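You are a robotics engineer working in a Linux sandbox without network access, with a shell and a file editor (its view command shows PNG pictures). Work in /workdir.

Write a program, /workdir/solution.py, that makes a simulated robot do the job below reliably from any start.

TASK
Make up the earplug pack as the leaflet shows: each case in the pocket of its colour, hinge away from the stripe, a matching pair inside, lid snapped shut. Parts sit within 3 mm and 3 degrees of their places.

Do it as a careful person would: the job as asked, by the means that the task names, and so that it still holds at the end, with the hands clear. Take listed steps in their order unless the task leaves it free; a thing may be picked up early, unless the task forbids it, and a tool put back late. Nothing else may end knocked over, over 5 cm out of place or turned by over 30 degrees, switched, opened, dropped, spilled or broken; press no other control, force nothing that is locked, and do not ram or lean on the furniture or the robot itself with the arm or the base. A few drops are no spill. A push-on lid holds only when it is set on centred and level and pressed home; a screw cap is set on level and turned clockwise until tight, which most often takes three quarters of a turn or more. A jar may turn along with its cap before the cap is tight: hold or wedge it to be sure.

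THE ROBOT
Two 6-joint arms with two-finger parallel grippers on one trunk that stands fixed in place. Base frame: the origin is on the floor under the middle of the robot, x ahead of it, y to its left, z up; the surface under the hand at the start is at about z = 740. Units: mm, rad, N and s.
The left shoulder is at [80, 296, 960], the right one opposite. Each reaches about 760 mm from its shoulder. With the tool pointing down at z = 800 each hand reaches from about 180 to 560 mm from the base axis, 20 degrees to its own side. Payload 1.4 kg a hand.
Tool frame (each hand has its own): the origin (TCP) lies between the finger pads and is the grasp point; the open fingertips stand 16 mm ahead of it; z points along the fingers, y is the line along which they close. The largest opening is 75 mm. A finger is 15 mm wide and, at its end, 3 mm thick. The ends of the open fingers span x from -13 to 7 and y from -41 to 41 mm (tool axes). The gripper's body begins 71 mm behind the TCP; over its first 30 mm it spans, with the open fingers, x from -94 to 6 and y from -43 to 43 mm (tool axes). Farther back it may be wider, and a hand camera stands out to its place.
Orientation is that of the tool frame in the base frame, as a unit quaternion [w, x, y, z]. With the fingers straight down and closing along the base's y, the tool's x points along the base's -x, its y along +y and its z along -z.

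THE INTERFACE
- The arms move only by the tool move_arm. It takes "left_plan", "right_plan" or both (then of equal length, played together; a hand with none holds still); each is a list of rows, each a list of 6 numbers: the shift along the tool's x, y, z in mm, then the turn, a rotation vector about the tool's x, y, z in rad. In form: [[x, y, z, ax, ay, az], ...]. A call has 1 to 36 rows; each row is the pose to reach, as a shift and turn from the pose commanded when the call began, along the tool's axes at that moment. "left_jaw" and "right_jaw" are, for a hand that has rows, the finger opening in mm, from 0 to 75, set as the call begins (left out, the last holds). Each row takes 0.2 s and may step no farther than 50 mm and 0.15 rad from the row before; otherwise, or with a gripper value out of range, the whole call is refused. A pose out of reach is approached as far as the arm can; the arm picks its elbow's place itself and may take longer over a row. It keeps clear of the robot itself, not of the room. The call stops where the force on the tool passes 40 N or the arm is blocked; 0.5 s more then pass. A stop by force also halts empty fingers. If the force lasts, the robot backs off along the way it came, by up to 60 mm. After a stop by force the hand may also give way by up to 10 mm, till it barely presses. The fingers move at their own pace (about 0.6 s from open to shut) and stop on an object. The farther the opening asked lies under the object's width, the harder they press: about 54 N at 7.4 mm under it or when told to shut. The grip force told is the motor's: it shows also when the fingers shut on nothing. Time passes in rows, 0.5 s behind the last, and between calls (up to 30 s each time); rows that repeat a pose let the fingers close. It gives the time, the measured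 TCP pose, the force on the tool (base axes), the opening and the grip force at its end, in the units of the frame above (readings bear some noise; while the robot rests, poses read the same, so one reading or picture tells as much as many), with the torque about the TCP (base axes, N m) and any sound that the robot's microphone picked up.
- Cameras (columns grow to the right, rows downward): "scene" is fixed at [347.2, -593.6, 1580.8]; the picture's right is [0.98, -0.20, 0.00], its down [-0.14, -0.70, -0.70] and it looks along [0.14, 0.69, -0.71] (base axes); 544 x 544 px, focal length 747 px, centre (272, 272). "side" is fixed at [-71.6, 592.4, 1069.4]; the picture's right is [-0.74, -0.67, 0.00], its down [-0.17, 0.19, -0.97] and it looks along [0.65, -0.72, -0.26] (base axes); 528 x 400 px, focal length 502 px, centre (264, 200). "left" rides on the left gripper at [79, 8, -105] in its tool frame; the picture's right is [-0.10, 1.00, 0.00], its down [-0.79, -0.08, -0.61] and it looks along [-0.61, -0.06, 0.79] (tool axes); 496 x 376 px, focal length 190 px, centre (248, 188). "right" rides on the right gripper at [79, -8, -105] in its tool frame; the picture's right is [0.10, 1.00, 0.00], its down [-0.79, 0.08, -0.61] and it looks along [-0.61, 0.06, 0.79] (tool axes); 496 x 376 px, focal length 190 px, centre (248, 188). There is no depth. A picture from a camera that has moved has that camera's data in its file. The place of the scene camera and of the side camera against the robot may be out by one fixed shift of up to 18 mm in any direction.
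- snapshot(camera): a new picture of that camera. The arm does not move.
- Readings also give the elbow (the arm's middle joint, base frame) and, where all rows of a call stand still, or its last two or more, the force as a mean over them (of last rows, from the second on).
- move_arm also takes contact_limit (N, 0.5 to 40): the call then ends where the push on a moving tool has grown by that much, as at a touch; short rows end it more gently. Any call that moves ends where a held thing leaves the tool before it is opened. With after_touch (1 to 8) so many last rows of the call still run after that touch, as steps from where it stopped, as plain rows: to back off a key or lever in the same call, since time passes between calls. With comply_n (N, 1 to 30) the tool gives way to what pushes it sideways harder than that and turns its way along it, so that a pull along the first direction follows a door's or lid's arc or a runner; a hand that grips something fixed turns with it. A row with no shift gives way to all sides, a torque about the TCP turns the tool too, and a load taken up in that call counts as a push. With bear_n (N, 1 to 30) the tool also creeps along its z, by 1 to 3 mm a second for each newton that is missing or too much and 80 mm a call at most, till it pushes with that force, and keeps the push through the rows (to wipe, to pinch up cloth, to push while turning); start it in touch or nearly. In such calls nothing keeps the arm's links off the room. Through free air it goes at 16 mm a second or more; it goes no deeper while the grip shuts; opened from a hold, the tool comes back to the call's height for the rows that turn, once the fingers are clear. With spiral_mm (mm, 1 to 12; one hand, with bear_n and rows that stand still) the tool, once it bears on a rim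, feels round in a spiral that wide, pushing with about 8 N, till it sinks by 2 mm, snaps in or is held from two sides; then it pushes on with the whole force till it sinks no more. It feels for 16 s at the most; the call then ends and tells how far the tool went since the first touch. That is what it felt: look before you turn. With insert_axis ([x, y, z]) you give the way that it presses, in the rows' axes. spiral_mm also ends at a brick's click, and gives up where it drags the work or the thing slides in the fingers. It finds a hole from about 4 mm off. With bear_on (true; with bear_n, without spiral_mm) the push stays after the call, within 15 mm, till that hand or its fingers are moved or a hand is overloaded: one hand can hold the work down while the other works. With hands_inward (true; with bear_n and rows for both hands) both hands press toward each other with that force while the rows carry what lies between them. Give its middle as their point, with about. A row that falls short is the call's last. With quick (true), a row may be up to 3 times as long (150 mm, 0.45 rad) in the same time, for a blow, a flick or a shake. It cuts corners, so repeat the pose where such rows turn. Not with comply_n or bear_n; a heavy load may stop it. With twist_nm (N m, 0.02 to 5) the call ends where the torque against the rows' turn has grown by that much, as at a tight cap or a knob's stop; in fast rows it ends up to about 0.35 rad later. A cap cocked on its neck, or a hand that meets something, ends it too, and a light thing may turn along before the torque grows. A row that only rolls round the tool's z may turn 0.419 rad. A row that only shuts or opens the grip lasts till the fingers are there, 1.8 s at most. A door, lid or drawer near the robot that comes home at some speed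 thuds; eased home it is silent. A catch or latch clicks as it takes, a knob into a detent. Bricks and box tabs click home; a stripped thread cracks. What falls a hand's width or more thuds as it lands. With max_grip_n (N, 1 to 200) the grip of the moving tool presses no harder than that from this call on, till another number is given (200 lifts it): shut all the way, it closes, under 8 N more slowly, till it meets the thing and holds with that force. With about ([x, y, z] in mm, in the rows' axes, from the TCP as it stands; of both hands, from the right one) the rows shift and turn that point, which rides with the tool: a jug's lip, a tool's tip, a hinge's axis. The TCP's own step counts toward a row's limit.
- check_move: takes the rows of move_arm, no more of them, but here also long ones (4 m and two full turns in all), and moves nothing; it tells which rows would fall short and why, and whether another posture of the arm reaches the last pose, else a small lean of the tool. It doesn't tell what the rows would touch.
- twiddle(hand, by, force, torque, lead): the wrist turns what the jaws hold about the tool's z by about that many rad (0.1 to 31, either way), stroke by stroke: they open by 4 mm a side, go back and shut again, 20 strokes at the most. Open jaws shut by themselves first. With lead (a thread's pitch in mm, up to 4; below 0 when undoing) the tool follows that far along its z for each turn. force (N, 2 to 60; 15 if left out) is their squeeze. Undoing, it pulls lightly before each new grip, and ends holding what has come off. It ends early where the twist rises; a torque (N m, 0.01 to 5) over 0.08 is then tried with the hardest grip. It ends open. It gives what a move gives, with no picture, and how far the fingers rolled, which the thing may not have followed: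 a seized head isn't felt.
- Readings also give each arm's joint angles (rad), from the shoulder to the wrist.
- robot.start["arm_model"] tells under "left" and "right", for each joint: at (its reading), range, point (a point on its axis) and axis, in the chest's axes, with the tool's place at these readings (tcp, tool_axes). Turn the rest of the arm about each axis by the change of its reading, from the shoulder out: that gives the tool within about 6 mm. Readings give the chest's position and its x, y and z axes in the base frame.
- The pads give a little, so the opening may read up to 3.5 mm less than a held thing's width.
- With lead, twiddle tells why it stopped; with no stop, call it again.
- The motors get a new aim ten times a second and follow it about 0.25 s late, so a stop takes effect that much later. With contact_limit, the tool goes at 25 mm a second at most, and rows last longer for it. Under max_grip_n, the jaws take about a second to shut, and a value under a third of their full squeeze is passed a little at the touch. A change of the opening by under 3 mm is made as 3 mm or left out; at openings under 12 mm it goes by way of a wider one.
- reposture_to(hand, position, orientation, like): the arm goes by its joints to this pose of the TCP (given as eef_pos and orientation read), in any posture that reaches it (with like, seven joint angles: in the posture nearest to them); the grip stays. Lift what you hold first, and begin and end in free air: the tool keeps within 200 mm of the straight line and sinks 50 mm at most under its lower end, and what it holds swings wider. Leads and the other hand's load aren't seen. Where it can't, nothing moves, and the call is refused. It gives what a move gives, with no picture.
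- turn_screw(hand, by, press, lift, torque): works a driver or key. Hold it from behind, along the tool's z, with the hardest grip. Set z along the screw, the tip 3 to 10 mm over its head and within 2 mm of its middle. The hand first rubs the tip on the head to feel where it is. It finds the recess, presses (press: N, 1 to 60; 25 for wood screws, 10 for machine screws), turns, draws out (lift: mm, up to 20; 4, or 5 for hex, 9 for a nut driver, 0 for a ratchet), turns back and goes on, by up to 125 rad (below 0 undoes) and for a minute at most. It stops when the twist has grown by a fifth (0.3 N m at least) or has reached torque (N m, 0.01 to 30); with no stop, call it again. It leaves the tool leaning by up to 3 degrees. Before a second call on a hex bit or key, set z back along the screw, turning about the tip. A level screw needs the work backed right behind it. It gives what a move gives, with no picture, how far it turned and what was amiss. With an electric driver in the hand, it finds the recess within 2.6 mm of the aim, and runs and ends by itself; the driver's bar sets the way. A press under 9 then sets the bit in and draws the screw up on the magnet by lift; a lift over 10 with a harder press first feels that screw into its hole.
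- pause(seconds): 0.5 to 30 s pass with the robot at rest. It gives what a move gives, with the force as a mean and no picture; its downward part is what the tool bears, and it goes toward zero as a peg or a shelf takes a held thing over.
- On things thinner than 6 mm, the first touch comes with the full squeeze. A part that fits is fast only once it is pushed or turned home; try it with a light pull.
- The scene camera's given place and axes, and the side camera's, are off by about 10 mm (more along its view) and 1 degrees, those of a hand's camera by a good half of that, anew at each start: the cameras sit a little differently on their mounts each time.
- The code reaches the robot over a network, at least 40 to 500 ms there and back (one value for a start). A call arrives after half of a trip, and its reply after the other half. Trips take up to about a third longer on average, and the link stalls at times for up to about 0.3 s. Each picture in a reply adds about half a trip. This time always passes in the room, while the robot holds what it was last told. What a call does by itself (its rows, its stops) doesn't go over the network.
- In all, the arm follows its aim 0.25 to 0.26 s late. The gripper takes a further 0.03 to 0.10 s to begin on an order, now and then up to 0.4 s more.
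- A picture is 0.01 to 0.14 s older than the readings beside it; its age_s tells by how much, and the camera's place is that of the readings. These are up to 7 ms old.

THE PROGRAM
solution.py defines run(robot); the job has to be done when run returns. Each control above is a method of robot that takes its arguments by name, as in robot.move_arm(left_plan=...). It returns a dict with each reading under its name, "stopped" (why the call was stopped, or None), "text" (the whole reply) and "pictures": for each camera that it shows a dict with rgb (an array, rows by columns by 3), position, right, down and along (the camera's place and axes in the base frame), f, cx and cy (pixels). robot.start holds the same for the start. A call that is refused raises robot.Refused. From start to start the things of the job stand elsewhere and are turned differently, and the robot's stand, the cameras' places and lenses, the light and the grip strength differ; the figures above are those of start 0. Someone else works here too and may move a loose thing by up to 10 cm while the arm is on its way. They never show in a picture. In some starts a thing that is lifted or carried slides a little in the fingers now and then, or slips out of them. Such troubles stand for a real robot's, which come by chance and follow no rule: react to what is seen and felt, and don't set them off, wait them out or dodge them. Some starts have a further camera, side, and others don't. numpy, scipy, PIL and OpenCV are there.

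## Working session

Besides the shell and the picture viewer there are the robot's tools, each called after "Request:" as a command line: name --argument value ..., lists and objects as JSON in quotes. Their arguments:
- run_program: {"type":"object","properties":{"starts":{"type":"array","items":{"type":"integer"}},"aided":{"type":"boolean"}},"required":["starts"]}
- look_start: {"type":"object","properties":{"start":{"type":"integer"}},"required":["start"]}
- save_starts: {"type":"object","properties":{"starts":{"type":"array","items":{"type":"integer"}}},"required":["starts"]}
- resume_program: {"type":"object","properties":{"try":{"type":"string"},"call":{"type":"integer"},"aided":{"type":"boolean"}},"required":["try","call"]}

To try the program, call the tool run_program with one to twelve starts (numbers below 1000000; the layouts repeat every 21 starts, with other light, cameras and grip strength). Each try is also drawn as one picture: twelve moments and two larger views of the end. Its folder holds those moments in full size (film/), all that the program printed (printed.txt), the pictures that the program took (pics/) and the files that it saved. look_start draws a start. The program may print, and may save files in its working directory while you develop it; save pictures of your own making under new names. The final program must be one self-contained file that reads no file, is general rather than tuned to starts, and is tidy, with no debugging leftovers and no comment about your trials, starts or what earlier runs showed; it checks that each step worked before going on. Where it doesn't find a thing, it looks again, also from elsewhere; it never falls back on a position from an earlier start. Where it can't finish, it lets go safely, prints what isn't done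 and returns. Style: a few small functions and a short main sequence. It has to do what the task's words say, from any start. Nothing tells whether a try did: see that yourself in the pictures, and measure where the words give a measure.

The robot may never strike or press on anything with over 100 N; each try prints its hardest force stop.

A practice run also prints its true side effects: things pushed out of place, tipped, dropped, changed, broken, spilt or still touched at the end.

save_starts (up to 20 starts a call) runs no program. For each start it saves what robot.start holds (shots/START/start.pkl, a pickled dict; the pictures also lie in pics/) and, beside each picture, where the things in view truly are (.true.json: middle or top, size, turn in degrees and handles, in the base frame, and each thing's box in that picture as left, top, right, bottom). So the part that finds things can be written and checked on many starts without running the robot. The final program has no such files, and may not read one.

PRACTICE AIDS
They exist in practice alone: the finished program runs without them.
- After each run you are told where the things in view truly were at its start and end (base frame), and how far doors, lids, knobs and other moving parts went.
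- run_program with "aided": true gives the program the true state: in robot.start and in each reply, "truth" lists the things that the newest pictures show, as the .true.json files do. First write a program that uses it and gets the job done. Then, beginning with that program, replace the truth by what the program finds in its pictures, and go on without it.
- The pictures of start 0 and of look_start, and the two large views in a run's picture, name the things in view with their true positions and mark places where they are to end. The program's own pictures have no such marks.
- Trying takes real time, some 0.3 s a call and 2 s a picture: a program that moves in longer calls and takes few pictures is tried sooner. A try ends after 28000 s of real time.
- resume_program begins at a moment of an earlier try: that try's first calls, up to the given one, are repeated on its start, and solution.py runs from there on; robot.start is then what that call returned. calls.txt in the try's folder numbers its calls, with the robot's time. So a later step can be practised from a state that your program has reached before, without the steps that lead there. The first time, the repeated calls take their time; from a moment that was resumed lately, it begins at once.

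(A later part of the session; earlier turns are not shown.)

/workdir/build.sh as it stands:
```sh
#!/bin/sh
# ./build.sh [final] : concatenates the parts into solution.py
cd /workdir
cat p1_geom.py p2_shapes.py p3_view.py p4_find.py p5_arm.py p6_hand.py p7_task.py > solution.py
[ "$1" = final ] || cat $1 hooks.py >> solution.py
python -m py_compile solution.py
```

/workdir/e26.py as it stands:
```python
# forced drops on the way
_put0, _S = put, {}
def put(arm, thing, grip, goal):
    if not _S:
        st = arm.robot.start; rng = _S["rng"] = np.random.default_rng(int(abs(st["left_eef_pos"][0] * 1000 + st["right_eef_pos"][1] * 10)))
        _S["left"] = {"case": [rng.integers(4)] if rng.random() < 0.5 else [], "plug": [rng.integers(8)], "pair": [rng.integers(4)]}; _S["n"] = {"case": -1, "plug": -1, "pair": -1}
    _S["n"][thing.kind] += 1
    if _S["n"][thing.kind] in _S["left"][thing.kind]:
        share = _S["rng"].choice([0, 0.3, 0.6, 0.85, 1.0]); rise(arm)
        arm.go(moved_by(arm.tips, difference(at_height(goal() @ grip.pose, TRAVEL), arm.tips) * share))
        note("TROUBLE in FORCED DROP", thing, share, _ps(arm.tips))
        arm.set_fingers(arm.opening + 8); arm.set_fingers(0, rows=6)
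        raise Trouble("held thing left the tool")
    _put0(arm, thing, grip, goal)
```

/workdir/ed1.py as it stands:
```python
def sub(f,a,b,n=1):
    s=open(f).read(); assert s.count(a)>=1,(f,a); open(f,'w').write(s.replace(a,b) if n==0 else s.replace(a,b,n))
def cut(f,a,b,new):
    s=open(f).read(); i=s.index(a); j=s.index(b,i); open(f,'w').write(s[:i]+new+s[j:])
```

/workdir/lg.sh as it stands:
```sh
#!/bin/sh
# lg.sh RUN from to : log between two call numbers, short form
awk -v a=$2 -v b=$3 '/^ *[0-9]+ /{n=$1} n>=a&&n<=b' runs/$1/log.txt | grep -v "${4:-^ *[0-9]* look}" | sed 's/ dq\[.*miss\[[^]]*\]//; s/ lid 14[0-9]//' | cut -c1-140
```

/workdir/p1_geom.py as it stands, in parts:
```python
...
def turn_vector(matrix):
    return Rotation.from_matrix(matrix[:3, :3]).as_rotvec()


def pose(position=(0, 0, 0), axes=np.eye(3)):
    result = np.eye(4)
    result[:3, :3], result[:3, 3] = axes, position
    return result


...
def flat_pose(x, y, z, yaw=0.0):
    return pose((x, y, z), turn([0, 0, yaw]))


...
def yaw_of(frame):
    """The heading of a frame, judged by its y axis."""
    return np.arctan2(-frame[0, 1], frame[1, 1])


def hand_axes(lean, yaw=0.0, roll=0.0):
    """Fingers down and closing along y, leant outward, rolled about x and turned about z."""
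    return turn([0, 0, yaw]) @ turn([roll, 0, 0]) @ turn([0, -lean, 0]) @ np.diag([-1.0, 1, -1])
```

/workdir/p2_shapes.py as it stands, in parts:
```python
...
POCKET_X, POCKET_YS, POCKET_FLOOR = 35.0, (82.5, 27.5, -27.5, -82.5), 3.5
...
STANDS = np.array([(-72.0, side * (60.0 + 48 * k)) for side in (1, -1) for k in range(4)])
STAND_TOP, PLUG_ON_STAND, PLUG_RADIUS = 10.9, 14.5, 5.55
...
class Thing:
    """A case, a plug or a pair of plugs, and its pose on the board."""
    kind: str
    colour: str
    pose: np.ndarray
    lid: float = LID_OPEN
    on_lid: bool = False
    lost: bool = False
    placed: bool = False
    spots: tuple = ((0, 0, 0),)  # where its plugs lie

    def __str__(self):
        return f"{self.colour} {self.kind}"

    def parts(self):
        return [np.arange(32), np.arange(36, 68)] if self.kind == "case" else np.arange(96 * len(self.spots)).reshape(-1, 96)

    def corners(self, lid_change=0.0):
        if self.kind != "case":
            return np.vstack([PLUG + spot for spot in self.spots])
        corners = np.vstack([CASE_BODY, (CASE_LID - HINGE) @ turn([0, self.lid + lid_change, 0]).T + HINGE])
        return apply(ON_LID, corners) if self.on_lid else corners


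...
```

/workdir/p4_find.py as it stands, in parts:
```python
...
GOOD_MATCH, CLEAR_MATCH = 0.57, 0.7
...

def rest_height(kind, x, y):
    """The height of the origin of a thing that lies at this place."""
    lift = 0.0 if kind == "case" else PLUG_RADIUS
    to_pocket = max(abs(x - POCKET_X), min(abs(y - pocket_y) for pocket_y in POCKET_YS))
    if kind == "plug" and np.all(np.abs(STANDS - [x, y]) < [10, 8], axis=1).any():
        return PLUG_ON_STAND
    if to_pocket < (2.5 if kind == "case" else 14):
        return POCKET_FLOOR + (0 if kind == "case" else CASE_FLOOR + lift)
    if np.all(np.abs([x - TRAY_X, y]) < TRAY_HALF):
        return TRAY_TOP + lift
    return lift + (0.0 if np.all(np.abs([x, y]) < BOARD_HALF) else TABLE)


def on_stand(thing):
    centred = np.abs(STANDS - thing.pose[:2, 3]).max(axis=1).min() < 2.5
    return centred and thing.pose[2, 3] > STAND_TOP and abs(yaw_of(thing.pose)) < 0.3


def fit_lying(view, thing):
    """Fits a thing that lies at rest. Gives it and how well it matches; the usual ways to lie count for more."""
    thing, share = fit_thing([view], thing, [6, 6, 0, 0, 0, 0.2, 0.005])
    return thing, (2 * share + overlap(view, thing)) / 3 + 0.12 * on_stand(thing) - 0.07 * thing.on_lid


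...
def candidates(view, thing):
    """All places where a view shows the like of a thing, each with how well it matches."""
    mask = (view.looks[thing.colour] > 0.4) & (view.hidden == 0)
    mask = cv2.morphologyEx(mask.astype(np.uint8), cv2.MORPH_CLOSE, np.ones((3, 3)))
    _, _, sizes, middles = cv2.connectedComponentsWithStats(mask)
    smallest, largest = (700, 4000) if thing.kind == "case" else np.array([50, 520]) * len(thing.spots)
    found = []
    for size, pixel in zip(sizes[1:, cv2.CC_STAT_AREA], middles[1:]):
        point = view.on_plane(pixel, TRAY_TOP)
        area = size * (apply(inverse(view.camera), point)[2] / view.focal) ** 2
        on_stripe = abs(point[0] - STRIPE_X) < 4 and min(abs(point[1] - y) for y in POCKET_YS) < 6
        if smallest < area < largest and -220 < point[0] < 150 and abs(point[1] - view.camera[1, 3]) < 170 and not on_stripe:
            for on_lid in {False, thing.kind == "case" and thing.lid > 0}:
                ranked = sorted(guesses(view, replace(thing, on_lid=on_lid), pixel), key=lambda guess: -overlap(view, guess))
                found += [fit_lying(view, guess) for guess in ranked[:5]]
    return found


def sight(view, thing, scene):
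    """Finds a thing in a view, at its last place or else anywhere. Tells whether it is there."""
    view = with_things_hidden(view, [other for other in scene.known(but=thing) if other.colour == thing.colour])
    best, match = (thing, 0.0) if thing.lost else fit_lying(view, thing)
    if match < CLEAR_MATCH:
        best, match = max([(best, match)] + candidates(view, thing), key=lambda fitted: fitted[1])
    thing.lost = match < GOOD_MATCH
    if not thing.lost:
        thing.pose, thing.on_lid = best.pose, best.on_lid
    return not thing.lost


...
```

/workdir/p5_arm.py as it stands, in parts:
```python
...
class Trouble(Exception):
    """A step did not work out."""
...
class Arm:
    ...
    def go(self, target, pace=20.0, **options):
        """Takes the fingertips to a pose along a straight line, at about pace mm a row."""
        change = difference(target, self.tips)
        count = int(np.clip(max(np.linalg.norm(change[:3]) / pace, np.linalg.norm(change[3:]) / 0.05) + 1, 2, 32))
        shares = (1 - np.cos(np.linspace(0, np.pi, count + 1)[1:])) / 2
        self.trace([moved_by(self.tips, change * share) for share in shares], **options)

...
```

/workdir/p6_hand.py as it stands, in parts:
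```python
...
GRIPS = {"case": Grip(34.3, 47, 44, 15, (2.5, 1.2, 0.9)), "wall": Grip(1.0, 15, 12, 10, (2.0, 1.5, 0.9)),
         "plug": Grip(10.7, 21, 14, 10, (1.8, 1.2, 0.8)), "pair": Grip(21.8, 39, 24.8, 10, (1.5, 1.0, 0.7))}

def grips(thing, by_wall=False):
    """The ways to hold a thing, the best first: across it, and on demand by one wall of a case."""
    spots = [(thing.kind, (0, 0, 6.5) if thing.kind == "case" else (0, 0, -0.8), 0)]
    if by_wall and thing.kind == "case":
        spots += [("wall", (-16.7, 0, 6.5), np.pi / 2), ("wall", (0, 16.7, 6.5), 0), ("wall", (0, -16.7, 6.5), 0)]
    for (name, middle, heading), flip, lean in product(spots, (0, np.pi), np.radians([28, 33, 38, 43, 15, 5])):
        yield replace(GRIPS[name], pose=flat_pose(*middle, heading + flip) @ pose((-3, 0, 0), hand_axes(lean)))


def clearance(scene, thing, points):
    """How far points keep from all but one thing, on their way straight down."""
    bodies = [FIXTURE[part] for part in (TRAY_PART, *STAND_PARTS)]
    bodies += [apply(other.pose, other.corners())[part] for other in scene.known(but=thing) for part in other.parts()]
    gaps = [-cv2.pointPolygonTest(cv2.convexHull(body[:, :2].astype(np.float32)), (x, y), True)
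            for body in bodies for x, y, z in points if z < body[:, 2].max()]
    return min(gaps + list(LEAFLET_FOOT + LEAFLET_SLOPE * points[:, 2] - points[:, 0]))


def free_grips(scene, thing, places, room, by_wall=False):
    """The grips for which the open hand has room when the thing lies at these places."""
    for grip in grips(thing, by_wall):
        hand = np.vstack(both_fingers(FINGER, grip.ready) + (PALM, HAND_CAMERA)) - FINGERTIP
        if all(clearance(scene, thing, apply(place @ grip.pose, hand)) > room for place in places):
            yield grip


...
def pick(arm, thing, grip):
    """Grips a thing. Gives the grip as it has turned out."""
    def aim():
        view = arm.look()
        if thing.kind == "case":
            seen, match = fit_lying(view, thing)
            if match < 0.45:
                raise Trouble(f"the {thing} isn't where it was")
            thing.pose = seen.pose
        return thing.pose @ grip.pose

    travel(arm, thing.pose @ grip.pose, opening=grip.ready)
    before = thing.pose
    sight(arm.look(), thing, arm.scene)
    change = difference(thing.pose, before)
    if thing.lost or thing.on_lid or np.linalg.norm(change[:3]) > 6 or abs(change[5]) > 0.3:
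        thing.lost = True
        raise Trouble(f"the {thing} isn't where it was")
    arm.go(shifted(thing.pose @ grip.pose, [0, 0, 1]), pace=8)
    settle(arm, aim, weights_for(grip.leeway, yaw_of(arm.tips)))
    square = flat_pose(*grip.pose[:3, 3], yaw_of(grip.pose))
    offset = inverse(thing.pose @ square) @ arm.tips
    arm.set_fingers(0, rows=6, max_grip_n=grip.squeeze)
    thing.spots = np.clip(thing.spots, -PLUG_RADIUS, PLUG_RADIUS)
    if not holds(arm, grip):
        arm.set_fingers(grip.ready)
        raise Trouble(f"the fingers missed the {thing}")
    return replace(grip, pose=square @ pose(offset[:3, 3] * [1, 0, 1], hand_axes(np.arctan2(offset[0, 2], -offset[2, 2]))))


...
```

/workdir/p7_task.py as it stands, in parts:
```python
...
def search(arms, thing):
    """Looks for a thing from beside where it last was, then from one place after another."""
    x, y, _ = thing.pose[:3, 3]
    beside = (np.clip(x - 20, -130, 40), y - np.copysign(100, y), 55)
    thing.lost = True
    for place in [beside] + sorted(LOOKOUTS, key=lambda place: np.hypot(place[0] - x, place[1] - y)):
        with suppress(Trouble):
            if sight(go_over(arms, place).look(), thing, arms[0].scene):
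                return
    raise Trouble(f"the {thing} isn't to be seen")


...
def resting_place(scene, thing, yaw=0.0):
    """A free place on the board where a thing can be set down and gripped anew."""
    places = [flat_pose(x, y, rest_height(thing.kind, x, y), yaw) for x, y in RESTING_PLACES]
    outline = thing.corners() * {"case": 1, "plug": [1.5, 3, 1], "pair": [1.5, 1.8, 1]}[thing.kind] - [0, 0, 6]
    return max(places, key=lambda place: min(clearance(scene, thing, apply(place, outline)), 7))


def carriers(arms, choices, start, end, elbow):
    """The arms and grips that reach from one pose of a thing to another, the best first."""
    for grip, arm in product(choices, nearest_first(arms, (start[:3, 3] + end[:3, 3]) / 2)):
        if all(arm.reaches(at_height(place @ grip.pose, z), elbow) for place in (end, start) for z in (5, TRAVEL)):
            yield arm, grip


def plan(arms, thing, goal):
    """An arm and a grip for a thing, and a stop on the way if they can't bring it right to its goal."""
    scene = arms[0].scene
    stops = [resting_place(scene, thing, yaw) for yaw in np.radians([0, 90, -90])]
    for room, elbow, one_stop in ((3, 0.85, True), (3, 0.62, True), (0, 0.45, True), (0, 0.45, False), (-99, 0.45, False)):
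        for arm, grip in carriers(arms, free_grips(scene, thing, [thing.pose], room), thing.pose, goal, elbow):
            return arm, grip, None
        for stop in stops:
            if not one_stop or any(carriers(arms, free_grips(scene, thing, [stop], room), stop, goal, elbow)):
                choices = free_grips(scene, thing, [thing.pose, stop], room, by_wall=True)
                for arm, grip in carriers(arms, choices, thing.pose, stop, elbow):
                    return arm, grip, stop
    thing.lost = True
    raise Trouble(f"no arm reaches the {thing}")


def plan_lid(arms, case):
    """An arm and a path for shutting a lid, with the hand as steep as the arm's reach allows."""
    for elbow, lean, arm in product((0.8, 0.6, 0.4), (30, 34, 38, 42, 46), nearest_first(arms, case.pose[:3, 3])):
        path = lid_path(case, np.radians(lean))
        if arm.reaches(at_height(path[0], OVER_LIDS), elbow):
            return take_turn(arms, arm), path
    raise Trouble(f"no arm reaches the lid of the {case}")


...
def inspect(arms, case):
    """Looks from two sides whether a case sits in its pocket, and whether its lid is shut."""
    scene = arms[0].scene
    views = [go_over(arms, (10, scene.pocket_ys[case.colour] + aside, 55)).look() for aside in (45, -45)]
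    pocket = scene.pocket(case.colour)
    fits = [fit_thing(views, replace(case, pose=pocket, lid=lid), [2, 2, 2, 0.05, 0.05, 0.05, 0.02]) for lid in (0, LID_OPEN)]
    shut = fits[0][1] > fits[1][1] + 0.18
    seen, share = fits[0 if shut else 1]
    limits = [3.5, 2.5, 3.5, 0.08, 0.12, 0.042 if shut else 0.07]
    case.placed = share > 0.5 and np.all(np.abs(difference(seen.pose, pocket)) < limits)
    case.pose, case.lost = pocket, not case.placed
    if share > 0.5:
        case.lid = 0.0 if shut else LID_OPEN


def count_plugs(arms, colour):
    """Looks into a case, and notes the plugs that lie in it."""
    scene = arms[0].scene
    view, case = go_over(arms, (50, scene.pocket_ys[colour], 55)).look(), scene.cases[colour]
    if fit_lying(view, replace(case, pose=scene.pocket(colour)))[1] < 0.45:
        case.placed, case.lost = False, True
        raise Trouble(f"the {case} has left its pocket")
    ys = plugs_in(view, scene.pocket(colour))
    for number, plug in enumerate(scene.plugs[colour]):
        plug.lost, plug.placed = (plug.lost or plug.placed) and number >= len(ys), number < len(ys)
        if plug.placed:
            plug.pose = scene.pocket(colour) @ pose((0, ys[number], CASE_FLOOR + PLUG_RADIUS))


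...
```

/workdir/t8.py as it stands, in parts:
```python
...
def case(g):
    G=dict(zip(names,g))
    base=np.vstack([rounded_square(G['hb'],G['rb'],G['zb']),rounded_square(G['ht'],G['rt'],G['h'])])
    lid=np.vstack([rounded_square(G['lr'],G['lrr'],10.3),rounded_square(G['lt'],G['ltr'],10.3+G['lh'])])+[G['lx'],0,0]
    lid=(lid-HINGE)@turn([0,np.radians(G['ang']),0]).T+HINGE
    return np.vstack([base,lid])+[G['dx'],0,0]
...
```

```bash
cd /workdir
python - <<'E'
from ed1 import *
# C: a pocket is a usual place too
cut('p4_find.py','def on_stand(','def fit_lying(','''def nearest_pocket(y):
    return flat_pose(POCKET_X, min(POCKET_YS, key=lambda pocket_y: abs(pocket_y - y)), POCKET_FLOOR)


def in_holder(thing):
    """Whether a thing lies squarely in a pocket or on a stand."""
    holders = [nearest_pocket(thing.pose[1, 3])[:3, 3]] if thing.kind == "case" else np.insert(STANDS, 2, PLUG_ON_STAND, axis=1)
    return np.abs(holders - thing.pose[:3, 3]).max(axis=1).min() < 2.5 and abs(yaw_of(thing.pose)) < 0.3


''')
sub('p4_find.py','0.12 * on_stand(thing)','0.12 * in_holder(thing)')
sub('p4_find.py','''    to_pocket = max(abs(x - POCKET_X), min(abs(y - pocket_y) for pocket_y in POCKET_YS))
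''','''    to_pocket = np.abs(nearest_pocket(y)[:2, 3] - [x, y]).max()
''')
s=open('p4_find.py').read();i=s.index('def nearest_pocket(');j=s.index('def in_holder(');blk=s[i:j];s=s[:i]+s[j:];k=s.index('def rest_height(');open('p4_find.py','w').write(s[:k]+blk+s[k:])
sub('p4_find.py','''                found += [fit_lying(view, guess) for guess in ranked[:5]]
''','''                found += [fit_lying(view, guess) for guess in ranked[:5]]
            if thing.kind == "case":
                found.append(fit_lying(view, replace(thing, pose=nearest_pocket(point[1]), on_lid=False)))
''')
# E: which way round a plug lies
sub('p4_find.py','''    thing.lost = match < GOOD_MATCH
''','''    if thing.kind == "plug" and match > 0:
        turned = fit_lying(view, replace(best, pose=best.pose @ flat_pose(0, 0, 0, np.pi)))
        best, match = max((best, match), turned, key=lambda fitted: fitted[1])
    thing.lost = match < GOOD_MATCH
''')
sub('p6_hand.py','''        thing.lost = True
        raise Trouble(f"the {thing} isn't where it was")
    arm.go(shifted''','''        thing.lost |= thing.kind != "plug"
        raise Trouble(f"the {thing} isn't where it was")
    thing.misses += 1
    arm.go(shifted''')
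sub('p6_hand.py','''        raise Trouble(f"the fingers missed the {thing}")
''','''        raise Trouble(f"the fingers missed the {thing}")
    thing.misses = 0
''')
sub('p2_shapes.py','''    spots: tuple = ((0, 0, 0),)  # where its plugs lie
''','''    spots: tuple = ((0, 0, 0),)  # where its plugs lie
    misses: int = 0  # how often the fingers have failed to take it
''')
# D: other grips
cut('p6_hand.py','def grips(','def clearance(','''def grips(thing, anyhow=False):
    """The ways to hold a thing, the best first: across its middle and, on demand, by a wall or an end."""
    spots = [(thing.kind, (0, 0, 6.5) if thing.kind == "case" else (0, 0, -0.8), 0)]
    if anyhow and thing.kind == "case":
        spots += [("wall", (-16.7, 0, 6.5), np.pi / 2), ("wall", (0, 16.7, 6.5), 0), ("wall", (0, -16.7, 6.5), 0)]
    if anyhow and thing.kind == "plug":
        spots += [("plug", (-8, 0, -0.8), 0), ("plug", (7, 0, -0.8), 0)]
    leans = np.roll(np.radians([28, 33, 38, 43, 15, 5]), -thing.misses)
    for (name, middle, heading), flip, lean in product(spots, (0, np.pi), leans):
        yield replace(GRIPS[name], pose=flat_pose(*middle, heading + flip) @ pose((-3, 0, 0), hand_axes(lean)))


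''')
sub('p6_hand.py','room, by_wall=False):','room, anyhow=False):');sub('p6_hand.py','grips(thing, by_wall):','grips(thing, anyhow):')
# A: askew cases go by way of a stop
cut('p7_task.py','def plan(arms','def plan_lid(','''def plan(arms, thing, goal):
    """An arm and a grip for a thing, and a stop on the way if they can't bring it right to its goal.

    A case that lies askew is rather set down square first, since a pocket needs an exact grip."""
    scene = arms[0].scene
    stops = [resting_place(scene, thing, yaw) for yaw in np.radians([0, 90, -90])]
    askew = thing.kind == "case" and np.any(np.abs(turn_vector(thing.pose)) > [0.03, 0.03, 0.5])
    stops.insert(1 if askew else 0, None)
    demands = ((3, 0.85, True), (3, 0.62, True), (0, 0.45, True), (0, 0.45, False), (-99, 0.45, False))
    for (room, elbow, one_stop), stop in product(demands, stops):
        if stop is None:
            ways = carriers(arms, free_grips(scene, thing, [thing.pose], room), thing.pose, goal, elbow)
        elif not one_stop or any(carriers(arms, free_grips(scene, thing, [stop], room), stop, goal, elbow)):
            ways = carriers(arms, free_grips(scene, thing, [thing.pose, stop], room, anyhow=True), thing.pose, stop, elbow)
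        else:
            ways = []
        for arm, grip in ways:
            return arm, grip, stop
    thing.lost = True
    raise Trouble(f"no arm reaches the {thing}")


''')
# B: a case on its pocket's edge is known where it is
sub('p7_task.py','''    case.pose, case.lost = pocket, not case.placed
''','''    on_edge = not case.placed and share > 0.7 and seen.pose[2, 3] > POCKET_FLOOR + 1.5
    case.pose, case.lost = seen.pose if on_edge else pocket, not (case.placed or on_edge)
''')
E
grep -n "on_stand\|by_wall" p[1-7]*.py; ./build.sh; cat t61.py; cat t55.py | head -30; cat e22.py
```

```text
"""offline: plan for randomly moved cases"""
from off import *
from off import _ps
from multiprocessing import Pool
HOME=dict(red=165,green=235,blue=-165,yellow=-235)
def job(a):
    run,seed=a;rng=np.random.default_rng(seed);A=arms_at(run);sc=A[0].scene
    k=rng.integers(4)
    for i,c in enumerate(COLOURS):
        t=sc.cases[c];t.lost=False;t.pose=sc.pocket(c) if i<k else flat_pose(25,HOME[c],0)
    t=sc.cases[COLOURS[k]]
    while 1:
        d,th,yaw=rng.uniform(45,95),rng.uniform(0,6.28),rng.uniform(-3.14,3.14)
        t.pose=flat_pose(25+d*np.cos(th),HOME[t.colour]+d*np.sin(th),0,yaw)
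        if (np.abs(apply(t.pose,(14,0,0))[:2])<BOARD_HALF-3).all() and (np.abs(t.pose[:2,3])<BOARD_HALF-5).all() and clearance(sc,t,apply(t.pose,t.corners()))>0.5: break
    p=_ps(t.pose);steps=[]
    try:
        for _ in range(4):
            arm,g,s=plan(A,t,sc.pocket(t.colour))
            hand=np.vstack(both_fingers(FINGER,g.ready)+(PALM,HAND_CAMERA))-FINGERTIP
            steps.append((g.width,round(clearance(sc,t,apply(t.pose@g.pose,hand)),1),round(arm.joints_for(t.pose@g.pose,np.array([0,.6,1.5,.7,1.57,0]))[0][2],2)))
            if s is None: return run,t.colour,p,steps,None
            t.pose=s
        return run,t.colour,p,steps,'many'
    except Trouble as e: return run,t.colour,p,steps,str(e)
R=Pool(2).map(job,[(r,s*7+i) for i,r in enumerate(['038_start1029','038_start1030','038_start1032','038_start1033']) for s in range(int(sys.argv[1]))])
print(len(R),'fail',sum(r[4] is not None for r in R),'wall',sum(any(s[0]<5 for s in r[3]) for r in R),'steps',np.bincount([len(r[3]) for r in R]),'tight',sum(any(s[1]<0 for s in r[3]) for r in R),'straight',sum(any(s[2]<.62 for s in r[3]) for r in R))
for r in R:
    if r[4] or any(s[1]<0 for s in r[3]): print(*r)
"""level vs on-lid hypothesis margins. usage: t55.py RUN colour  |  t55.py RUNPREFIX"""
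from show import *
from multiprocessing import Pool
def both(v,colour):
    mask=(v.looks[colour]>0.4)&(v.hidden==0)
    mask=cv2.morphologyEx(mask.astype(np.uint8),cv2.MORPH_CLOSE,np.ones((3,3)))
    _,_,sizes,mid=cv2.connectedComponentsWithStats(mask);out=[]
    for size,px in zip(sizes[1:,4],mid[1:]):
        p=v.on_plane(px,TRAY_TOP);area=size*(apply(inverse(v.camera),p)[2]/v.focal)**2
        if 700<area<4000 and -220<p[0]<135 and abs(p[1]-v.camera[1,3])<170:
            r=[]
            for k in (False,True):
                G=sorted(guesses(v,Thing('case',colour,pose(),on_lid=k),px),key=lambda g:-overlap(v,g))
                r.append(max((fit_lying(v,g,int(os.environ.get("S",0))) for g in G[:int(os.environ.get("N",4))]),key=lambda f:f[1]))
            out.append(r)
    return out
def f(t,m): return f"({t.pose[0,3]:.0f},{t.pose[1,3]:.0f},{t.pose[2,3]:.0f}|{np.degrees(yaw_of(t.pose)):.0f}) {m:.2f}"
def job(a):
    run,n,cols=a;v,d=getview(run,n)
    return [(run,n,c,d['tips'][:3,3],r) for c in cols for r in both(v,c)]
if __name__=='__main__':
  if len(sys.argv)>2:
    run=sys.argv[1];N=[d['look'] for d in load(run) if 'look' in d and d['side']=='left' and d['tips'][2,3]>35]
    for R in Pool(4).map(job,[(run,n,[sys.argv[2]]) for n in N]):
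        for _,n,c,t,r in R: print(n,t.round(),f(*r[0]),f(*r[1]))
  else:
    J=[]
    for run in sorted(glob.glob(f'runs/{sys.argv[1]}*')):
        run=run[5:];T=open(f'runs/{run}/log.txt').read()
        import re
# scatter the cases with the robot, forget, seat them
def scatter(arms, case, rng):
    scene, home = arms[0].scene, case.pose
    while True:
        d, th, yaw = rng.uniform(45, 95), rng.uniform(0, 6.28), rng.uniform(-3.14, 3.14)
        case.pose = far = flat_pose(home[0, 3] + d * np.cos(th), home[1, 3] + d * np.sin(th), 0, yaw)
        if not ((np.abs(apply(far, (14, 0, 0))[:2]) < BOARD_HALF - 8).all() and (np.abs(far[:2, 3]) < BOARD_HALF - 10).all() and clearance(scene, case, apply(far, case.corners() - [0, 0, 4])) > 3): continue
        steps = []
        try:
            for _ in range(4):
                arm, grip, stop = plan(arms, case, home)
                steps.append((arm, grip, case.pose))
                if stop is None: break
                case.pose = stop
            break
        except Trouble: pass
    case.pose, case.lost = home, False
    note("SCATTER", _ps(far))
    for arm, grip, place in steps[::-1]:
        set_down(take_turn(arms, arm), case, pick(arm, case, grip), place)
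    case.pose = home
    note("SCATTERED")
def run(robot):
    scene = Scene(); arms = [Arm(robot, "left", scene), Arm(robot, "right", scene)]
    for arm in arms: attempt(survey, arms, arm)
    rng = np.random.default_rng(int(robot.start["left_eef_pos"][0] * 10))
    for colour in COLOURS:
        try: scatter(arms, scene.cases[colour], rng)
        except Trouble as e: note("scatter failed", e)
        print(attempt(seat_case, arms, colour), end=" ")
```

```bash
cd /workdir && sed -i 's/pose=scene.pocket(colour)))\[1\] < 0.45:/pose=scene.pocket(colour)))[1] < 0.5:/' p7_task.py && ./build.sh && cat off.py | head -20; nproc; time python t61.py 60
```

```text
"""offline arms from a checkpoint"""
import os,sys
os.chdir('/tmp');src=open('/workdir/solution.py').read();exec(compile(src,'solution.py','exec'));os.chdir('/workdir')
import glob
def arms_at(run,n=None):
    fs=sorted(glob.glob(f'runs/{run}/state*.pkl'),key=lambda f:int(f.split('state')[-1][:-4]))
    return restore(None,fs[0] if n is None else f'runs/{run}/state{n}.pkl')
def elbow(a,T):
    j,m=a.joints_for(T,np.array([0,0.6,1.5,0.7,1.57,0]));return j[2] if m<.5 else 0
2
240 fail 0 wall 91 steps [  0  26 162  52] tight 0 straight 0
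real	2m42.138s
user	4m57.131s
sys	0m0.140s
```

```bash
cd /workdir && cp solution.py /tmp/new.py && cat old/v8/solution.py hooks.py > solution.py && time python t61.py 60; cp /tmp/new.py solution.py
```

```text
240 fail 0 wall 91 steps [  0  94 142   4] tight 0 straight 0
real	2m13.979s
user	4m3.217s
sys	0m0.122s
```

```bash
cd /workdir && ./build.sh e22.py
```

```text
(no output)
```

Request:
run_program --starts '[1091,1092,1093,1094,1095,1096,1097,1098]' --aided true

```text
start 1091: the program ran to its end; ended at 634 s after 320 calls; force stops 0; side effects: none; picture: runs/050_start1091/film.png
truly, at the start (base frame, mm): tinted case middle [535.0, 195.0, 756.0], turned -90.0 degrees; silicone plug middle [438.0, -78.0, 766.0], turned -90.0 degrees; silicone plug middle [438.0, 186.0, 766.0], turned -90.0 degrees; tinted case middle [535.0, -205.0, 756.0], turned -90.0 degrees; silicone plug middle [438.0, 90.0, 766.0], turned -90.0 degrees; silicone plug middle [438.0, -174.0, 766.0], turned -90.0 degrees; tinted case middle [535.0, 265.0, 756.0], turned -90.0 degrees; silicone plug middle [438.0, 138.0, 766.0], turned -90.0 degrees; silicone plug middle [438.0, -30.0, 766.0], turned -90.0 degrees; tinted case middle [535.0, -135.0, 756.0], turned -90.0 degrees; silicone plug middle [438.0, -126.0, 766.0], turned -90.0 degrees; silicone plug middle [438.0, 234.0, 766.0], turned -90.0 degrees; yellow pyjama top middle [480.0, -616.0, 768.0], its own corners (two of the hem, then the upper outer ends) [[417.0, -598.0, 742.0], [446.0, -685.0, 742.0], [476.0, -712.0, 741.0], [436.0, -534.0, 741.0]], the middle of its top edge [580.0, -637.0, 742.0], 20% lying open; green case lid middle [571.0, 265.0, 767.0], turned to 146.3 degrees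 (shut 0.0, open 170.0)
truly, at the end (base frame, mm): tinted case middle [544.0, 113.0, 760.0], turned -89.0 degrees; silicone plug middle [438.0, -78.0, 766.0], turned -90.0 degrees; silicone plug middle [438.0, 186.0, 766.0], turned -91.0 degrees; tinted case middle [544.0, 58.0, 760.0], turned -90.0 degrees; silicone plug middle [438.0, 90.0, 766.0], turned -90.0 degrees; silicone plug middle [438.0, -174.0, 766.0], turned -90.0 degrees; tinted case middle [544.0, 3.0, 760.0], turned -90.0 degrees; silicone plug middle [438.0, 138.0, 766.0], turned -90.0 degrees; silicone plug middle [438.0, -30.0, 766.0], turned -90.0 degrees; tinted case middle [544.0, -53.0, 760.0], turned -90.0 degrees; silicone plug middle [438.0, -126.0, 766.0], turned -90.0 degrees; silicone plug middle [438.0, 234.0, 766.0], turned -90.0 degrees; blue case lid middle [579.0, -53.0, 771.0], turned to 148.3 degrees (shut 0.0, open 170.0); green case lid middle [580.0, 3.0, 771.0], turned to 148.6 degrees (shut 0.0, open 170.0); pack tray middle [539.0, 30.0, 755.0], turned -90.0 degrees; earplug board middle [510.0, 30.0, 751.0], turned -90.0 degrees
truly, parts that move: green case lid turns from 0 (shut) to 170 (open) degrees: 146.3 at the start, 146.3 to 148.6 on the way, 148.6 at the end; yellow case lid turns from 0 (shut) to 170 (open) degrees: 146.3 at the start, 146.3 to 147.8 on the way, 147.8 at the end; blue case lid turns from 0 (shut) to 170 (open) degrees: 146.3 at the start, 146.3 to 148.3 on the way, 148.3 at the end; red case lid turns from 0 (shut) to 170 (open) degrees: 146.3 at the start, 146.3 to 148 on the way, 148 at the end
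None None None None

start 1092: the program ran to its end; ended at 814 s after 353 calls; force stops 0; side effects: none; picture: runs/050_start1092/film.png
truly, at the start (base frame, mm): tinted case middle [535.0, 245.0, 756.0], turned -90.0 degrees; silicone plug middle [438.0, -28.0, 766.0], turned -90.0 degrees; silicone plug middle [438.0, 236.0, 766.0], turned -90.0 degrees; tinted case middle [535.0, -155.0, 756.0], turned -90.0 degrees; silicone plug middle [438.0, 140.0, 766.0], turned -90.0 degrees; silicone plug middle [438.0, -124.0, 766.0], turned -90.0 degrees; tinted case middle [535.0, 315.0, 756.0], turned -90.0 degrees; silicone plug middle [438.0, 188.0, 766.0], turned -90.0 degrees; silicone plug middle [438.0, 20.0, 766.0], turned -90.0 degrees; tinted case middle [535.0, -85.0, 756.0], turned -90.0 degrees; silicone plug middle [438.0, -76.0, 766.0], turned -90.0 degrees; silicone plug middle [438.0, 284.0, 766.0], turned -90.0 degrees; yellow pyjama top middle [480.0, -566.0, 768.0], its own corners (two of the hem, then the upper outer ends) [[417.0, -548.0, 742.0], [446.0, -635.0, 742.0], [476.0, -662.0, 741.0], [436.0, -484.0, 741.0]], the middle of its top edge [580.0, -587.0, 742.0], 20% lying open; earplug board middle [510.0, 80.0, 751.0], turned -90.0 degrees; pack tray middle [540.0, 80.0, 755.0], turned -90.0 degrees; red case lid middle [571.0, 245.0, 767.0], turned to 146.3 degrees (shut 0.0, open 170.0)
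truly, at the end (base frame, mm): tinted case middle [544.0, 163.0, 760.0], turned -90.0 degrees; silicone plug middle [438.0, -28.0, 766.0], turned -90.0 degrees; silicone plug middle [438.0, 236.0, 766.0], turned -90.0 degrees; tinted case middle [543.0, 109.0, 760.0], turned -90.0 degrees; silicone plug middle [438.0, 140.0, 766.0], turned -90.0 degrees; silicone plug middle [438.0, -124.0, 766.0], turned -90.0 degrees; tinted case middle [544.0, 53.0, 760.0], turned -90.0 degrees; silicone plug middle [438.0, 188.0, 766.0], turned -90.0 degrees; silicone plug middle [438.0, 20.0, 766.0], turned -90.0 degrees; tinted case middle [544.0, -3.0, 760.0], turned -90.0 degrees; silicone plug middle [438.0, -76.0, 766.0], turned -90.0 degrees; silicone plug middle [438.0, 284.0, 766.0], turned -90.0 degrees; blue case lid middle [580.0, -3.0, 771.0], turned to 148.3 degrees (shut 0.0, open 170.0); green case lid middle [580.0, 53.0, 771.0], turned to 148.1 degrees (shut 0.0, open 170.0); pack tray middle [539.0, 80.0, 755.0], turned -90.0 degrees; earplug board middle [510.0, 80.0, 751.0], turned -90.0 degrees
truly, parts that move: red case lid turns from 0 (shut) to 170 (open) degrees: 146.3 at the start, 146.3 to 148 on the way, 148 at the end; yellow case lid turns from 0 (shut) to 170 (open) degrees: 146.3 at the start, 146.3 to 148.8 on the way, 148.8 at the end; green case lid turns from 0 (shut) to 170 (open) degrees: 146.3 at the start, 146.3 to 148.1 on the way, 148.1 at the end; blue case lid turns from 0 (shut) to 170 (open) degrees: 146.3 at the start, 146.3 to 148.3 on the way, 148.3 at the end
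None None None None

start 1093: the program ran to its end; ended at 398 s after 236 calls; force stops 0; side effects: none; picture: runs/050_start1093/film.png
truly, at the start (base frame, mm): tinted case middle [535.0, 145.0, 756.0], turned -90.0 degrees; silicone plug middle [438.0, -128.0, 766.0], turned -90.0 degrees; silicone plug middle [438.0, 136.0, 766.0], turned -90.0 degrees; tinted case middle [535.0, -255.0, 756.0], turned -90.0 degrees; silicone plug middle [438.0, 40.0, 766.0], turned -90.0 degrees; silicone plug middle [438.0, -224.0, 766.0], turned -90.0 degrees; tinted case middle [535.0, 215.0, 756.0], turned -90.0 degrees; silicone plug middle [438.0, 88.0, 766.0], turned -90.0 degrees; silicone plug middle [438.0, -80.0, 766.0], turned -90.0 degrees; tinted case middle [535.0, -185.0, 756.0], turned -90.0 degrees; silicone plug middle [438.0, -176.0, 766.0], turned -90.0 degrees; silicone plug middle [438.0, 184.0, 766.0], turned -90.0 degrees; yellow pyjama top middle [480.0, -666.0, 768.0], its own corners (two of the hem, then the upper outer ends) [[417.0, -648.0, 742.0], [446.0, -736.0, 742.0], [477.0, -763.0, 741.0], [437.0, -583.0, 741.0]], the middle of its top edge [583.0, -689.0, 754.0], 21% lying open; yellow case lid middle [571.0, -255.0, 767.0], turned to 146.3 degrees (shut 0.0, open 170.0); green case lid middle [571.0, 215.0, 767.0], turned to 146.3 degrees (shut 0.0, open 170.0)
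truly, at the end (base frame, mm): tinted case middle [545.0, 63.0, 760.0], turned -90.0 degrees; silicone plug middle [438.0, -128.0, 766.0], turned -90.0 degrees; silicone plug middle [438.0, 136.0, 766.0], turned -90.0 degrees; tinted case middle [545.0, 7.0, 760.0], turned -90.0 degrees; silicone plug middle [438.0, 40.0, 766.0], turned -90.0 degrees; silicone plug middle [438.0, -224.0, 766.0], turned -90.0 degrees; tinted case middle [545.0, -48.0, 760.0], turned -90.0 degrees; silicone plug middle [438.0, 88.0, 766.0], turned -90.0 degrees; silicone plug middle [438.0, -80.0, 766.0], turned -90.0 degrees; tinted case middle [546.0, -103.0, 760.0], turned -90.0 degrees; silicone plug middle [438.0, -176.0, 766.0], turned -90.0 degrees; silicone plug middle [438.0, 184.0, 766.0], turned -90.0 degrees; blue case lid middle [582.0, -103.0, 771.0], turned to 147.2 degrees (shut 0.0, open 170.0); green case lid middle [581.0, -49.0, 771.0], turned to 147.8 degrees (shut 0.0, open 170.0); pack tray middle [540.0, -20.0, 755.0], turned -90.0 degrees; earplug board middle [510.0, -20.0, 751.0], turned -90.0 degrees
truly, parts that move: yellow case lid turns from 0 (shut) to 170 (open) degrees: 146.3 at the start, 146.3 to 147.6 on the way, 147.6 at the end; green case lid turns from 0 (shut) to 170 (open) degrees: 146.3 at the start, 146.3 to 147.8 on the way, 147.8 at the end; blue case lid turns from 0 (shut) to 170 (open) degrees: 146.3 at the start, 146.3 to 147.2 on the way, 147.2 at the end; red case lid turns from 0 (shut) to 170 (open) degrees: 146.3 at the start, 146.3 to 147.2 on the way, 147.2 at the end
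None None None None

start 1094: the program ran to its end; ended at 439 s after 249 calls; force stops 0; side effects: none; picture: runs/050_start1094/film.png
truly, at the start (base frame, mm): tinted case middle [535.0, 245.0, 756.0], turned -90.0 degrees; silicone plug middle [438.0, -28.0, 766.0], turned -90.0 degrees; silicone plug middle [438.0, 236.0, 766.0], turned -90.0 degrees; tinted case middle [535.0, -155.0, 756.0], turned -90.0 degrees; silicone plug middle [438.0, 140.0, 766.0], turned -90.0 degrees; silicone plug middle [438.0, -124.0, 766.0], turned -90.0 degrees; tinted case middle [535.0, 315.0, 756.0], turned -90.0 degrees; silicone plug middle [438.0, 188.0, 766.0], turned -90.0 degrees; silicone plug middle [438.0, 20.0, 766.0], turned -90.0 degrees; tinted case middle [535.0, -85.0, 756.0], turned -90.0 degrees; silicone plug middle [438.0, -76.0, 766.0], turned -90.0 degrees; silicone plug middle [438.0, 284.0, 766.0], turned -90.0 degrees; blue case lid middle [571.0, -85.0, 767.0], turned to 146.3 degrees (shut 0.0, open 170.0); yellow case lid middle [571.0, -155.0, 767.0], turned to 146.3 degrees (shut 0.0, open 170.0); earplug board middle [510.0, 80.0, 751.0], turned -90.0 degrees; pack tray middle [540.0, 80.0, 755.0], turned -90.0 degrees
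truly, at the end (base frame, mm): tinted case middle [546.0, 163.0, 760.0], turned -90.0 degrees; silicone plug middle [438.0, -28.0, 766.0], turned -90.0 degrees; silicone plug middle [438.0, 236.0, 766.0], turned -90.0 degrees; tinted case middle [546.0, 108.0, 760.0], turned -91.0 degrees; silicone plug middle [438.0, 140.0, 766.0], turned -90.0 degrees; silicone plug middle [438.0, -124.0, 766.0], turned -90.0 degrees; tinted case middle [546.0, 53.0, 760.0], turned -90.0 degrees; silicone plug middle [438.0, 188.0, 766.0], turned -90.0 degrees; silicone plug middle [438.0, 20.0, 766.0], turned -90.0 degrees; tinted case middle [546.0, -2.0, 760.0], turned -90.0 degrees; silicone plug middle [438.0, -76.0, 766.0], turned -90.0 degrees; silicone plug middle [438.0, 284.0, 766.0], turned -90.0 degrees; blue case lid middle [582.0, -2.0, 771.0], turned to 147.3 degrees (shut 0.0, open 170.0); green case lid middle [582.0, 53.0, 771.0], turned to 148.4 degrees (shut 0.0, open 170.0); pack tray middle [541.0, 80.0, 755.0], turned -90.0 degrees; earplug board middle [510.0, 80.0, 751.0], turned -90.0 degrees
truly, parts that move: blue case lid turns from 0 (shut) to 170 (open) degrees: 146.3 at the start, 146.3 to 147.3 on the way, 147.3 at the end; yellow case lid turns from 0 (shut) to 170 (open) degrees: 146.3 at the start, 146.3 to 147.6 on the way, 147.6 at the end; green case lid turns from 0 (shut) to 170 (open) degrees: 146.3 at the start, 146.3 to 148.4 on the way, 148.4 at the end; red case lid turns from 0 (shut) to 170 (open) degrees: 146.3 at the start, 146.3 to 147.7 on the way, 147.7 at the end
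None None None None

start 1095: the program ran to its end; ended at 634 s after 289 calls; force stops 0; side effects: none; picture: runs/050_start1095/film.png
truly, at the start (base frame, mm): tinted case middle [535.0, 195.0, 756.0], turned -90.0 degrees; silicone plug middle [438.0, -78.0, 766.0], turned -90.0 degrees; silicone plug middle [438.0, 186.0, 766.0], turned -90.0 degrees; tinted case middle [535.0, -205.0, 756.0], turned -90.0 degrees; silicone plug middle [438.0, 90.0, 766.0], turned -90.0 degrees; silicone plug middle [438.0, -174.0, 766.0], turned -90.0 degrees; tinted case middle [535.0, 265.0, 756.0], turned -90.0 degrees; silicone plug middle [438.0, 138.0, 766.0], turned -90.0 degrees; silicone plug middle [438.0, -30.0, 766.0], turned -90.0 degrees; tinted case middle [535.0, -135.0, 756.0], turned -90.0 degrees; silicone plug middle [438.0, -126.0, 766.0], turned -90.0 degrees; silicone plug middle [438.0, 234.0, 766.0], turned -90.0 degrees; red case lid middle [571.0, 195.0, 767.0], turned to 146.3 degrees (shut 0.0, open 170.0); green case lid middle [571.0, 265.0, 767.0], turned to 146.3 degrees (shut 0.0, open 170.0); earplug board middle [510.0, 30.0, 751.0], turned -90.0 degrees; pack tray middle [540.0, 30.0, 755.0], turned -90.0 degrees
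truly, at the end (base frame, mm): tinted case middle [546.0, 113.0, 760.0], turned -90.0 degrees; silicone plug middle [438.0, -78.0, 766.0], turned -90.0 degrees; silicone plug middle [437.0, 186.0, 766.0], turned -90.0 degrees; tinted case middle [545.0, 58.0, 760.0], turned -90.0 degrees; silicone plug middle [438.0, 90.0, 766.0], turned -90.0 degrees; silicone plug middle [438.0, -174.0, 766.0], turned -90.0 degrees; tinted case middle [545.0, 3.0, 760.0], turned -89.0 degrees; silicone plug middle [438.0, 138.0, 766.0], turned -90.0 degrees; silicone plug middle [438.0, -30.0, 766.0], turned -90.0 degrees; tinted case middle [544.0, -53.0, 760.0], turned -91.0 degrees; silicone plug middle [438.0, -126.0, 766.0], turned -90.0 degrees; silicone plug middle [438.0, 234.0, 766.0], turned -90.0 degrees; blue case lid middle [580.0, -53.0, 771.0], turned to 147.4 degrees (shut 0.0, open 170.0); green case lid middle [581.0, 3.0, 771.0], turned to 148.5 degrees (shut 0.0, open 170.0); pack tray middle [540.0, 30.0, 755.0], turned -90.0 degrees; earplug board middle [510.0, 30.0, 751.0], turned -90.0 degrees
truly, parts that move: red case lid turns from 0 (shut) to 170 (open) degrees: 146.3 at the start, 146.3 to 147.5 on the way, 147.5 at the end; green case lid turns from 0 (shut) to 170 (open) degrees: 146.3 at the start, 146.3 to 148.5 on the way, 148.5 at the end; yellow case lid turns from 0 (shut) to 170 (open) degrees: 146.3 at the start, 146.3 to 148.3 on the way, 148.3 at the end; blue case lid turns from 0 (shut) to 170 (open) degrees: 146.3 at the start, 146.3 to 147.4 on the way, 147.4 at the end
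None None None None

start 1096: the program ran to its end; ended at 621 s after 305 calls; force stops 0; side effects: none; picture: runs/050_start1096/film.png
truly, at the start (base frame, mm): tinted case middle [535.0, 95.0, 756.0], turned -90.0 degrees; silicone plug middle [438.0, -178.0, 766.0], turned -90.0 degrees; silicone plug middle [438.0, 86.0, 766.0], turned -90.0 degrees; tinted case middle [535.0, -305.0, 756.0], turned -90.0 degrees; silicone plug middle [438.0, -10.0, 766.0], turned -90.0 degrees; silicone plug middle [438.0, -274.0, 766.0], turned -90.0 degrees; tinted case middle [535.0, 165.0, 756.0], turned -90.0 degrees; silicone plug middle [438.0, 38.0, 766.0], turned -90.0 degrees; silicone plug middle [438.0, -130.0, 766.0], turned -90.0 degrees; tinted case middle [535.0, -235.0, 756.0], turned -90.0 degrees; silicone plug middle [438.0, -226.0, 766.0], turned -90.0 degrees; silicone plug middle [438.0, 134.0, 766.0], turned -90.0 degrees; red case lid middle [571.0, 95.0, 767.0], turned to 146.3 degrees (shut 0.0, open 170.0); green case lid middle [571.0, 165.0, 767.0], turned to 146.3 degrees (shut 0.0, open 170.0); earplug board middle [510.0, -70.0, 751.0], turned -90.0 degrees; pack tray middle [540.0, -70.0, 755.0], turned -90.0 degrees
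truly, at the end (base frame, mm): tinted case middle [491.0, 62.0, 764.0], turned -36.0 degrees; silicone plug middle [438.0, -178.0, 766.0], turned -90.0 degrees; silicone plug middle [438.0, 86.0, 766.0], turned -90.0 degrees; tinted case middle [544.0, -43.0, 760.0], turned -89.0 degrees; silicone plug middle [438.0, -10.0, 766.0], turned -90.0 degrees; silicone plug middle [438.0, -274.0, 766.0], turned -90.0 degrees; tinted case middle [544.0, -98.0, 760.0], turned -90.0 degrees; silicone plug middle [438.0, 38.0, 766.0], turned -90.0 degrees; silicone plug middle [438.0, -130.0, 766.0], turned -90.0 degrees; tinted case middle [545.0, -152.0, 760.0], turned -90.0 degrees; silicone plug middle [438.0, -226.0, 766.0], turned -90.0 degrees; silicone plug middle [438.0, 134.0, 766.0], turned -90.0 degrees; blue case lid middle [581.0, -152.0, 771.0], turned to 147.7 degrees (shut 0.0, open 170.0); green case lid middle [580.0, -98.0, 771.0], turned to 147.8 degrees (shut 0.0, open 170.0); pack tray middle [540.0, -70.0, 755.0], turned -90.0 degrees; earplug board middle [510.0, -70.0, 751.0], turned -90.0 degrees
truly, parts that move: red case lid turns from 0 (shut) to 170 (open) degrees: 146.3 at the start, 146.3 to 149.1 on the way, 149.1 at the end; green case lid turns from 0 (shut) to 170 (open) degrees: 146.3 at the start, 146.3 to 147.8 on the way, 147.8 at the end; yellow case lid turns from 0 (shut) to 170 (open) degrees: 146.3 at the start, 146.3 to 147.7 on the way, 147.7 at the end; blue case lid turns from 0 (shut) to 170 (open) degrees: 146.3 at the start, 146.3 to 147.7 on the way, 147.7 at the end
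the red case isn't where it was None None None

start 1097: the program ran to its end; ended at 587 s after 311 calls; force stops 0; side effects: none; picture: runs/050_start1097/film.png
truly, at the start (base frame, mm): tinted case middle [535.0, 195.0, 756.0], turned -90.0 degrees; silicone plug middle [438.0, -78.0, 766.0], turned -90.0 degrees; silicone plug middle [438.0, 186.0, 766.0], turned -90.0 degrees; tinted case middle [535.0, -205.0, 756.0], turned -90.0 degrees; silicone plug middle [438.0, 90.0, 766.0], turned -90.0 degrees; silicone plug middle [438.0, -174.0, 766.0], turned -90.0 degrees; tinted case middle [535.0, 265.0, 756.0], turned -90.0 degrees; silicone plug middle [438.0, 138.0, 766.0], turned -90.0 degrees; silicone plug middle [438.0, -30.0, 766.0], turned -90.0 degrees; tinted case middle [535.0, -135.0, 756.0], turned -90.0 degrees; silicone plug middle [438.0, -126.0, 766.0], turned -90.0 degrees; silicone plug middle [438.0, 234.0, 766.0], turned -90.0 degrees; blue case lid middle [571.0, -135.0, 767.0], turned to 146.3 degrees (shut 0.0, open 170.0); earplug board middle [510.0, 30.0, 751.0], turned -90.0 degrees; yellow case lid middle [571.0, -205.0, 767.0], turned to 146.3 degrees (shut 0.0, open 170.0); pack tray middle [540.0, 30.0, 755.0], turned -90.0 degrees
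truly, at the end (base frame, mm): tinted case middle [545.0, 113.0, 760.0], turned -90.0 degrees; silicone plug middle [438.0, -78.0, 766.0], turned -90.0 degrees; silicone plug middle [438.0, 186.0, 766.0], turned -90.0 degrees; tinted case middle [544.0, 59.0, 760.0], turned -91.0 degrees; silicone plug middle [438.0, 90.0, 766.0], turned -90.0 degrees; silicone plug middle [438.0, -174.0, 766.0], turned -90.0 degrees; tinted case middle [545.0, 3.0, 760.0], turned -90.0 degrees; silicone plug middle [438.0, 138.0, 766.0], turned -90.0 degrees; silicone plug middle [438.0, -30.0, 766.0], turned -90.0 degrees; tinted case middle [546.0, -53.0, 760.0], turned -90.0 degrees; silicone plug middle [438.0, -126.0, 766.0], turned -90.0 degrees; silicone plug middle [438.0, 234.0, 766.0], turned -90.0 degrees; blue case lid middle [582.0, -53.0, 771.0], turned to 148.2 degrees (shut 0.0, open 170.0); green case lid middle [581.0, 3.0, 771.0], turned to 148.2 degrees (shut 0.0, open 170.0); pack tray middle [540.0, 30.0, 755.0], turned -90.0 degrees; earplug board middle [510.0, 30.0, 751.0], turned -90.0 degrees
truly, parts that move: blue case lid turns from 0 (shut) to 170 (open) degrees: 146.3 at the start, 146.3 to 148.2 on the way, 148.2 at the end; yellow case lid turns from 0 (shut) to 170 (open) degrees: 146.3 at the start, 146.3 to 148.2 on the way, 148.2 at the end; red case lid turns from 0 (shut) to 170 (open) degrees: 146.3 at the start, 146.3 to 147.8 on the way, 147.8 at the end; green case lid turns from 0 (shut) to 170 (open) degrees: 146.3 at the start, 146.3 to 148.2 on the way, 148.2 at the end
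None None None None

start 1098: the program ran to its end; ended at 605 s after 324 calls; force stops 0; side effects: none; picture: runs/050_start1098/film.png
truly, at the start (base frame, mm): tinted case middle [535.0, 195.0, 756.0], turned -90.0 degrees; silicone plug middle [438.0, -78.0, 766.0], turned -90.0 degrees; silicone plug middle [438.0, 186.0, 766.0], turned -90.0 degrees; tinted case middle [535.0, -205.0, 756.0], turned -90.0 degrees; silicone plug middle [438.0, 90.0, 766.0], turned -90.0 degrees; silicone plug middle [438.0, -174.0, 766.0], turned -90.0 degrees; tinted case middle [535.0, 265.0, 756.0], turned -90.0 degrees; silicone plug middle [438.0, 138.0, 766.0], turned -90.0 degrees; silicone plug middle [438.0, -30.0, 766.0], turned -90.0 degrees; tinted case middle [535.0, -135.0, 756.0], turned -90.0 degrees; silicone plug middle [438.0, -126.0, 766.0], turned -90.0 degrees; silicone plug middle [438.0, 234.0, 766.0], turned -90.0 degrees; blue case lid middle [571.0, -135.0, 767.0], turned to 146.3 degrees (shut 0.0, open 170.0); earplug board middle [510.0, 30.0, 751.0], turned -90.0 degrees; yellow case lid middle [571.0, -205.0, 767.0], turned to 146.3 degrees (shut 0.0, open 170.0); pack tray middle [540.0, 30.0, 755.0], turned -90.0 degrees
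truly, at the end (base frame, mm): tinted case middle [544.0, 113.0, 760.0], turned -90.0 degrees; silicone plug middle [438.0, -78.0, 766.0], turned -90.0 degrees; silicone plug middle [438.0, 186.0, 766.0], turned -90.0 degrees; tinted case middle [544.0, 57.0, 760.0], turned -90.0 degrees; silicone plug middle [438.0, 90.0, 766.0], turned -90.0 degrees; silicone plug middle [438.0, -174.0, 766.0], turned -90.0 degrees; tinted case middle [543.0, 3.0, 760.0], turned -90.0 degrees; silicone plug middle [438.0, 138.0, 766.0], turned -90.0 degrees; silicone plug middle [438.0, -30.0, 766.0], turned -90.0 degrees; tinted case middle [446.0, 28.0, 761.0], turned -90.0 degrees; silicone plug middle [438.0, -126.0, 766.0], turned -90.0 degrees; silicone plug middle [438.0, 234.0, 766.0], turned -90.0 degrees; blue case lid middle [483.0, 28.0, 760.0], turned to 149.1 degrees (shut 0.0, open 170.0); earplug board middle [510.0, 30.0, 751.0], turned -90.0 degrees; pack tray middle [539.0, 30.0, 755.0], turned -90.0 degrees; green case lid middle [579.0, 3.0, 771.0], turned to 147.6 degrees (shut 0.0, open 170.0)
truly, parts that move: blue case lid turns from 0 (shut) to 170 (open) degrees: 146.3 at the start, 146.3 to 149.1 on the way, 149.1 at the end; yellow case lid turns from 0 (shut) to 170 (open) degrees: 146.3 at the start, 146.3 to 148 on the way, 148 at the end; red case lid turns from 0 (shut) to 170 (open) degrees: 146.3 at the start, 146.3 to 147.9 on the way, 147.9 at the end; green case lid turns from 0 (shut) to 170 (open) degrees: 146.3 at the start, 145.8 to 147.6 on the way, 147.6 at the end
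None None None the blue case isn't where it was
```

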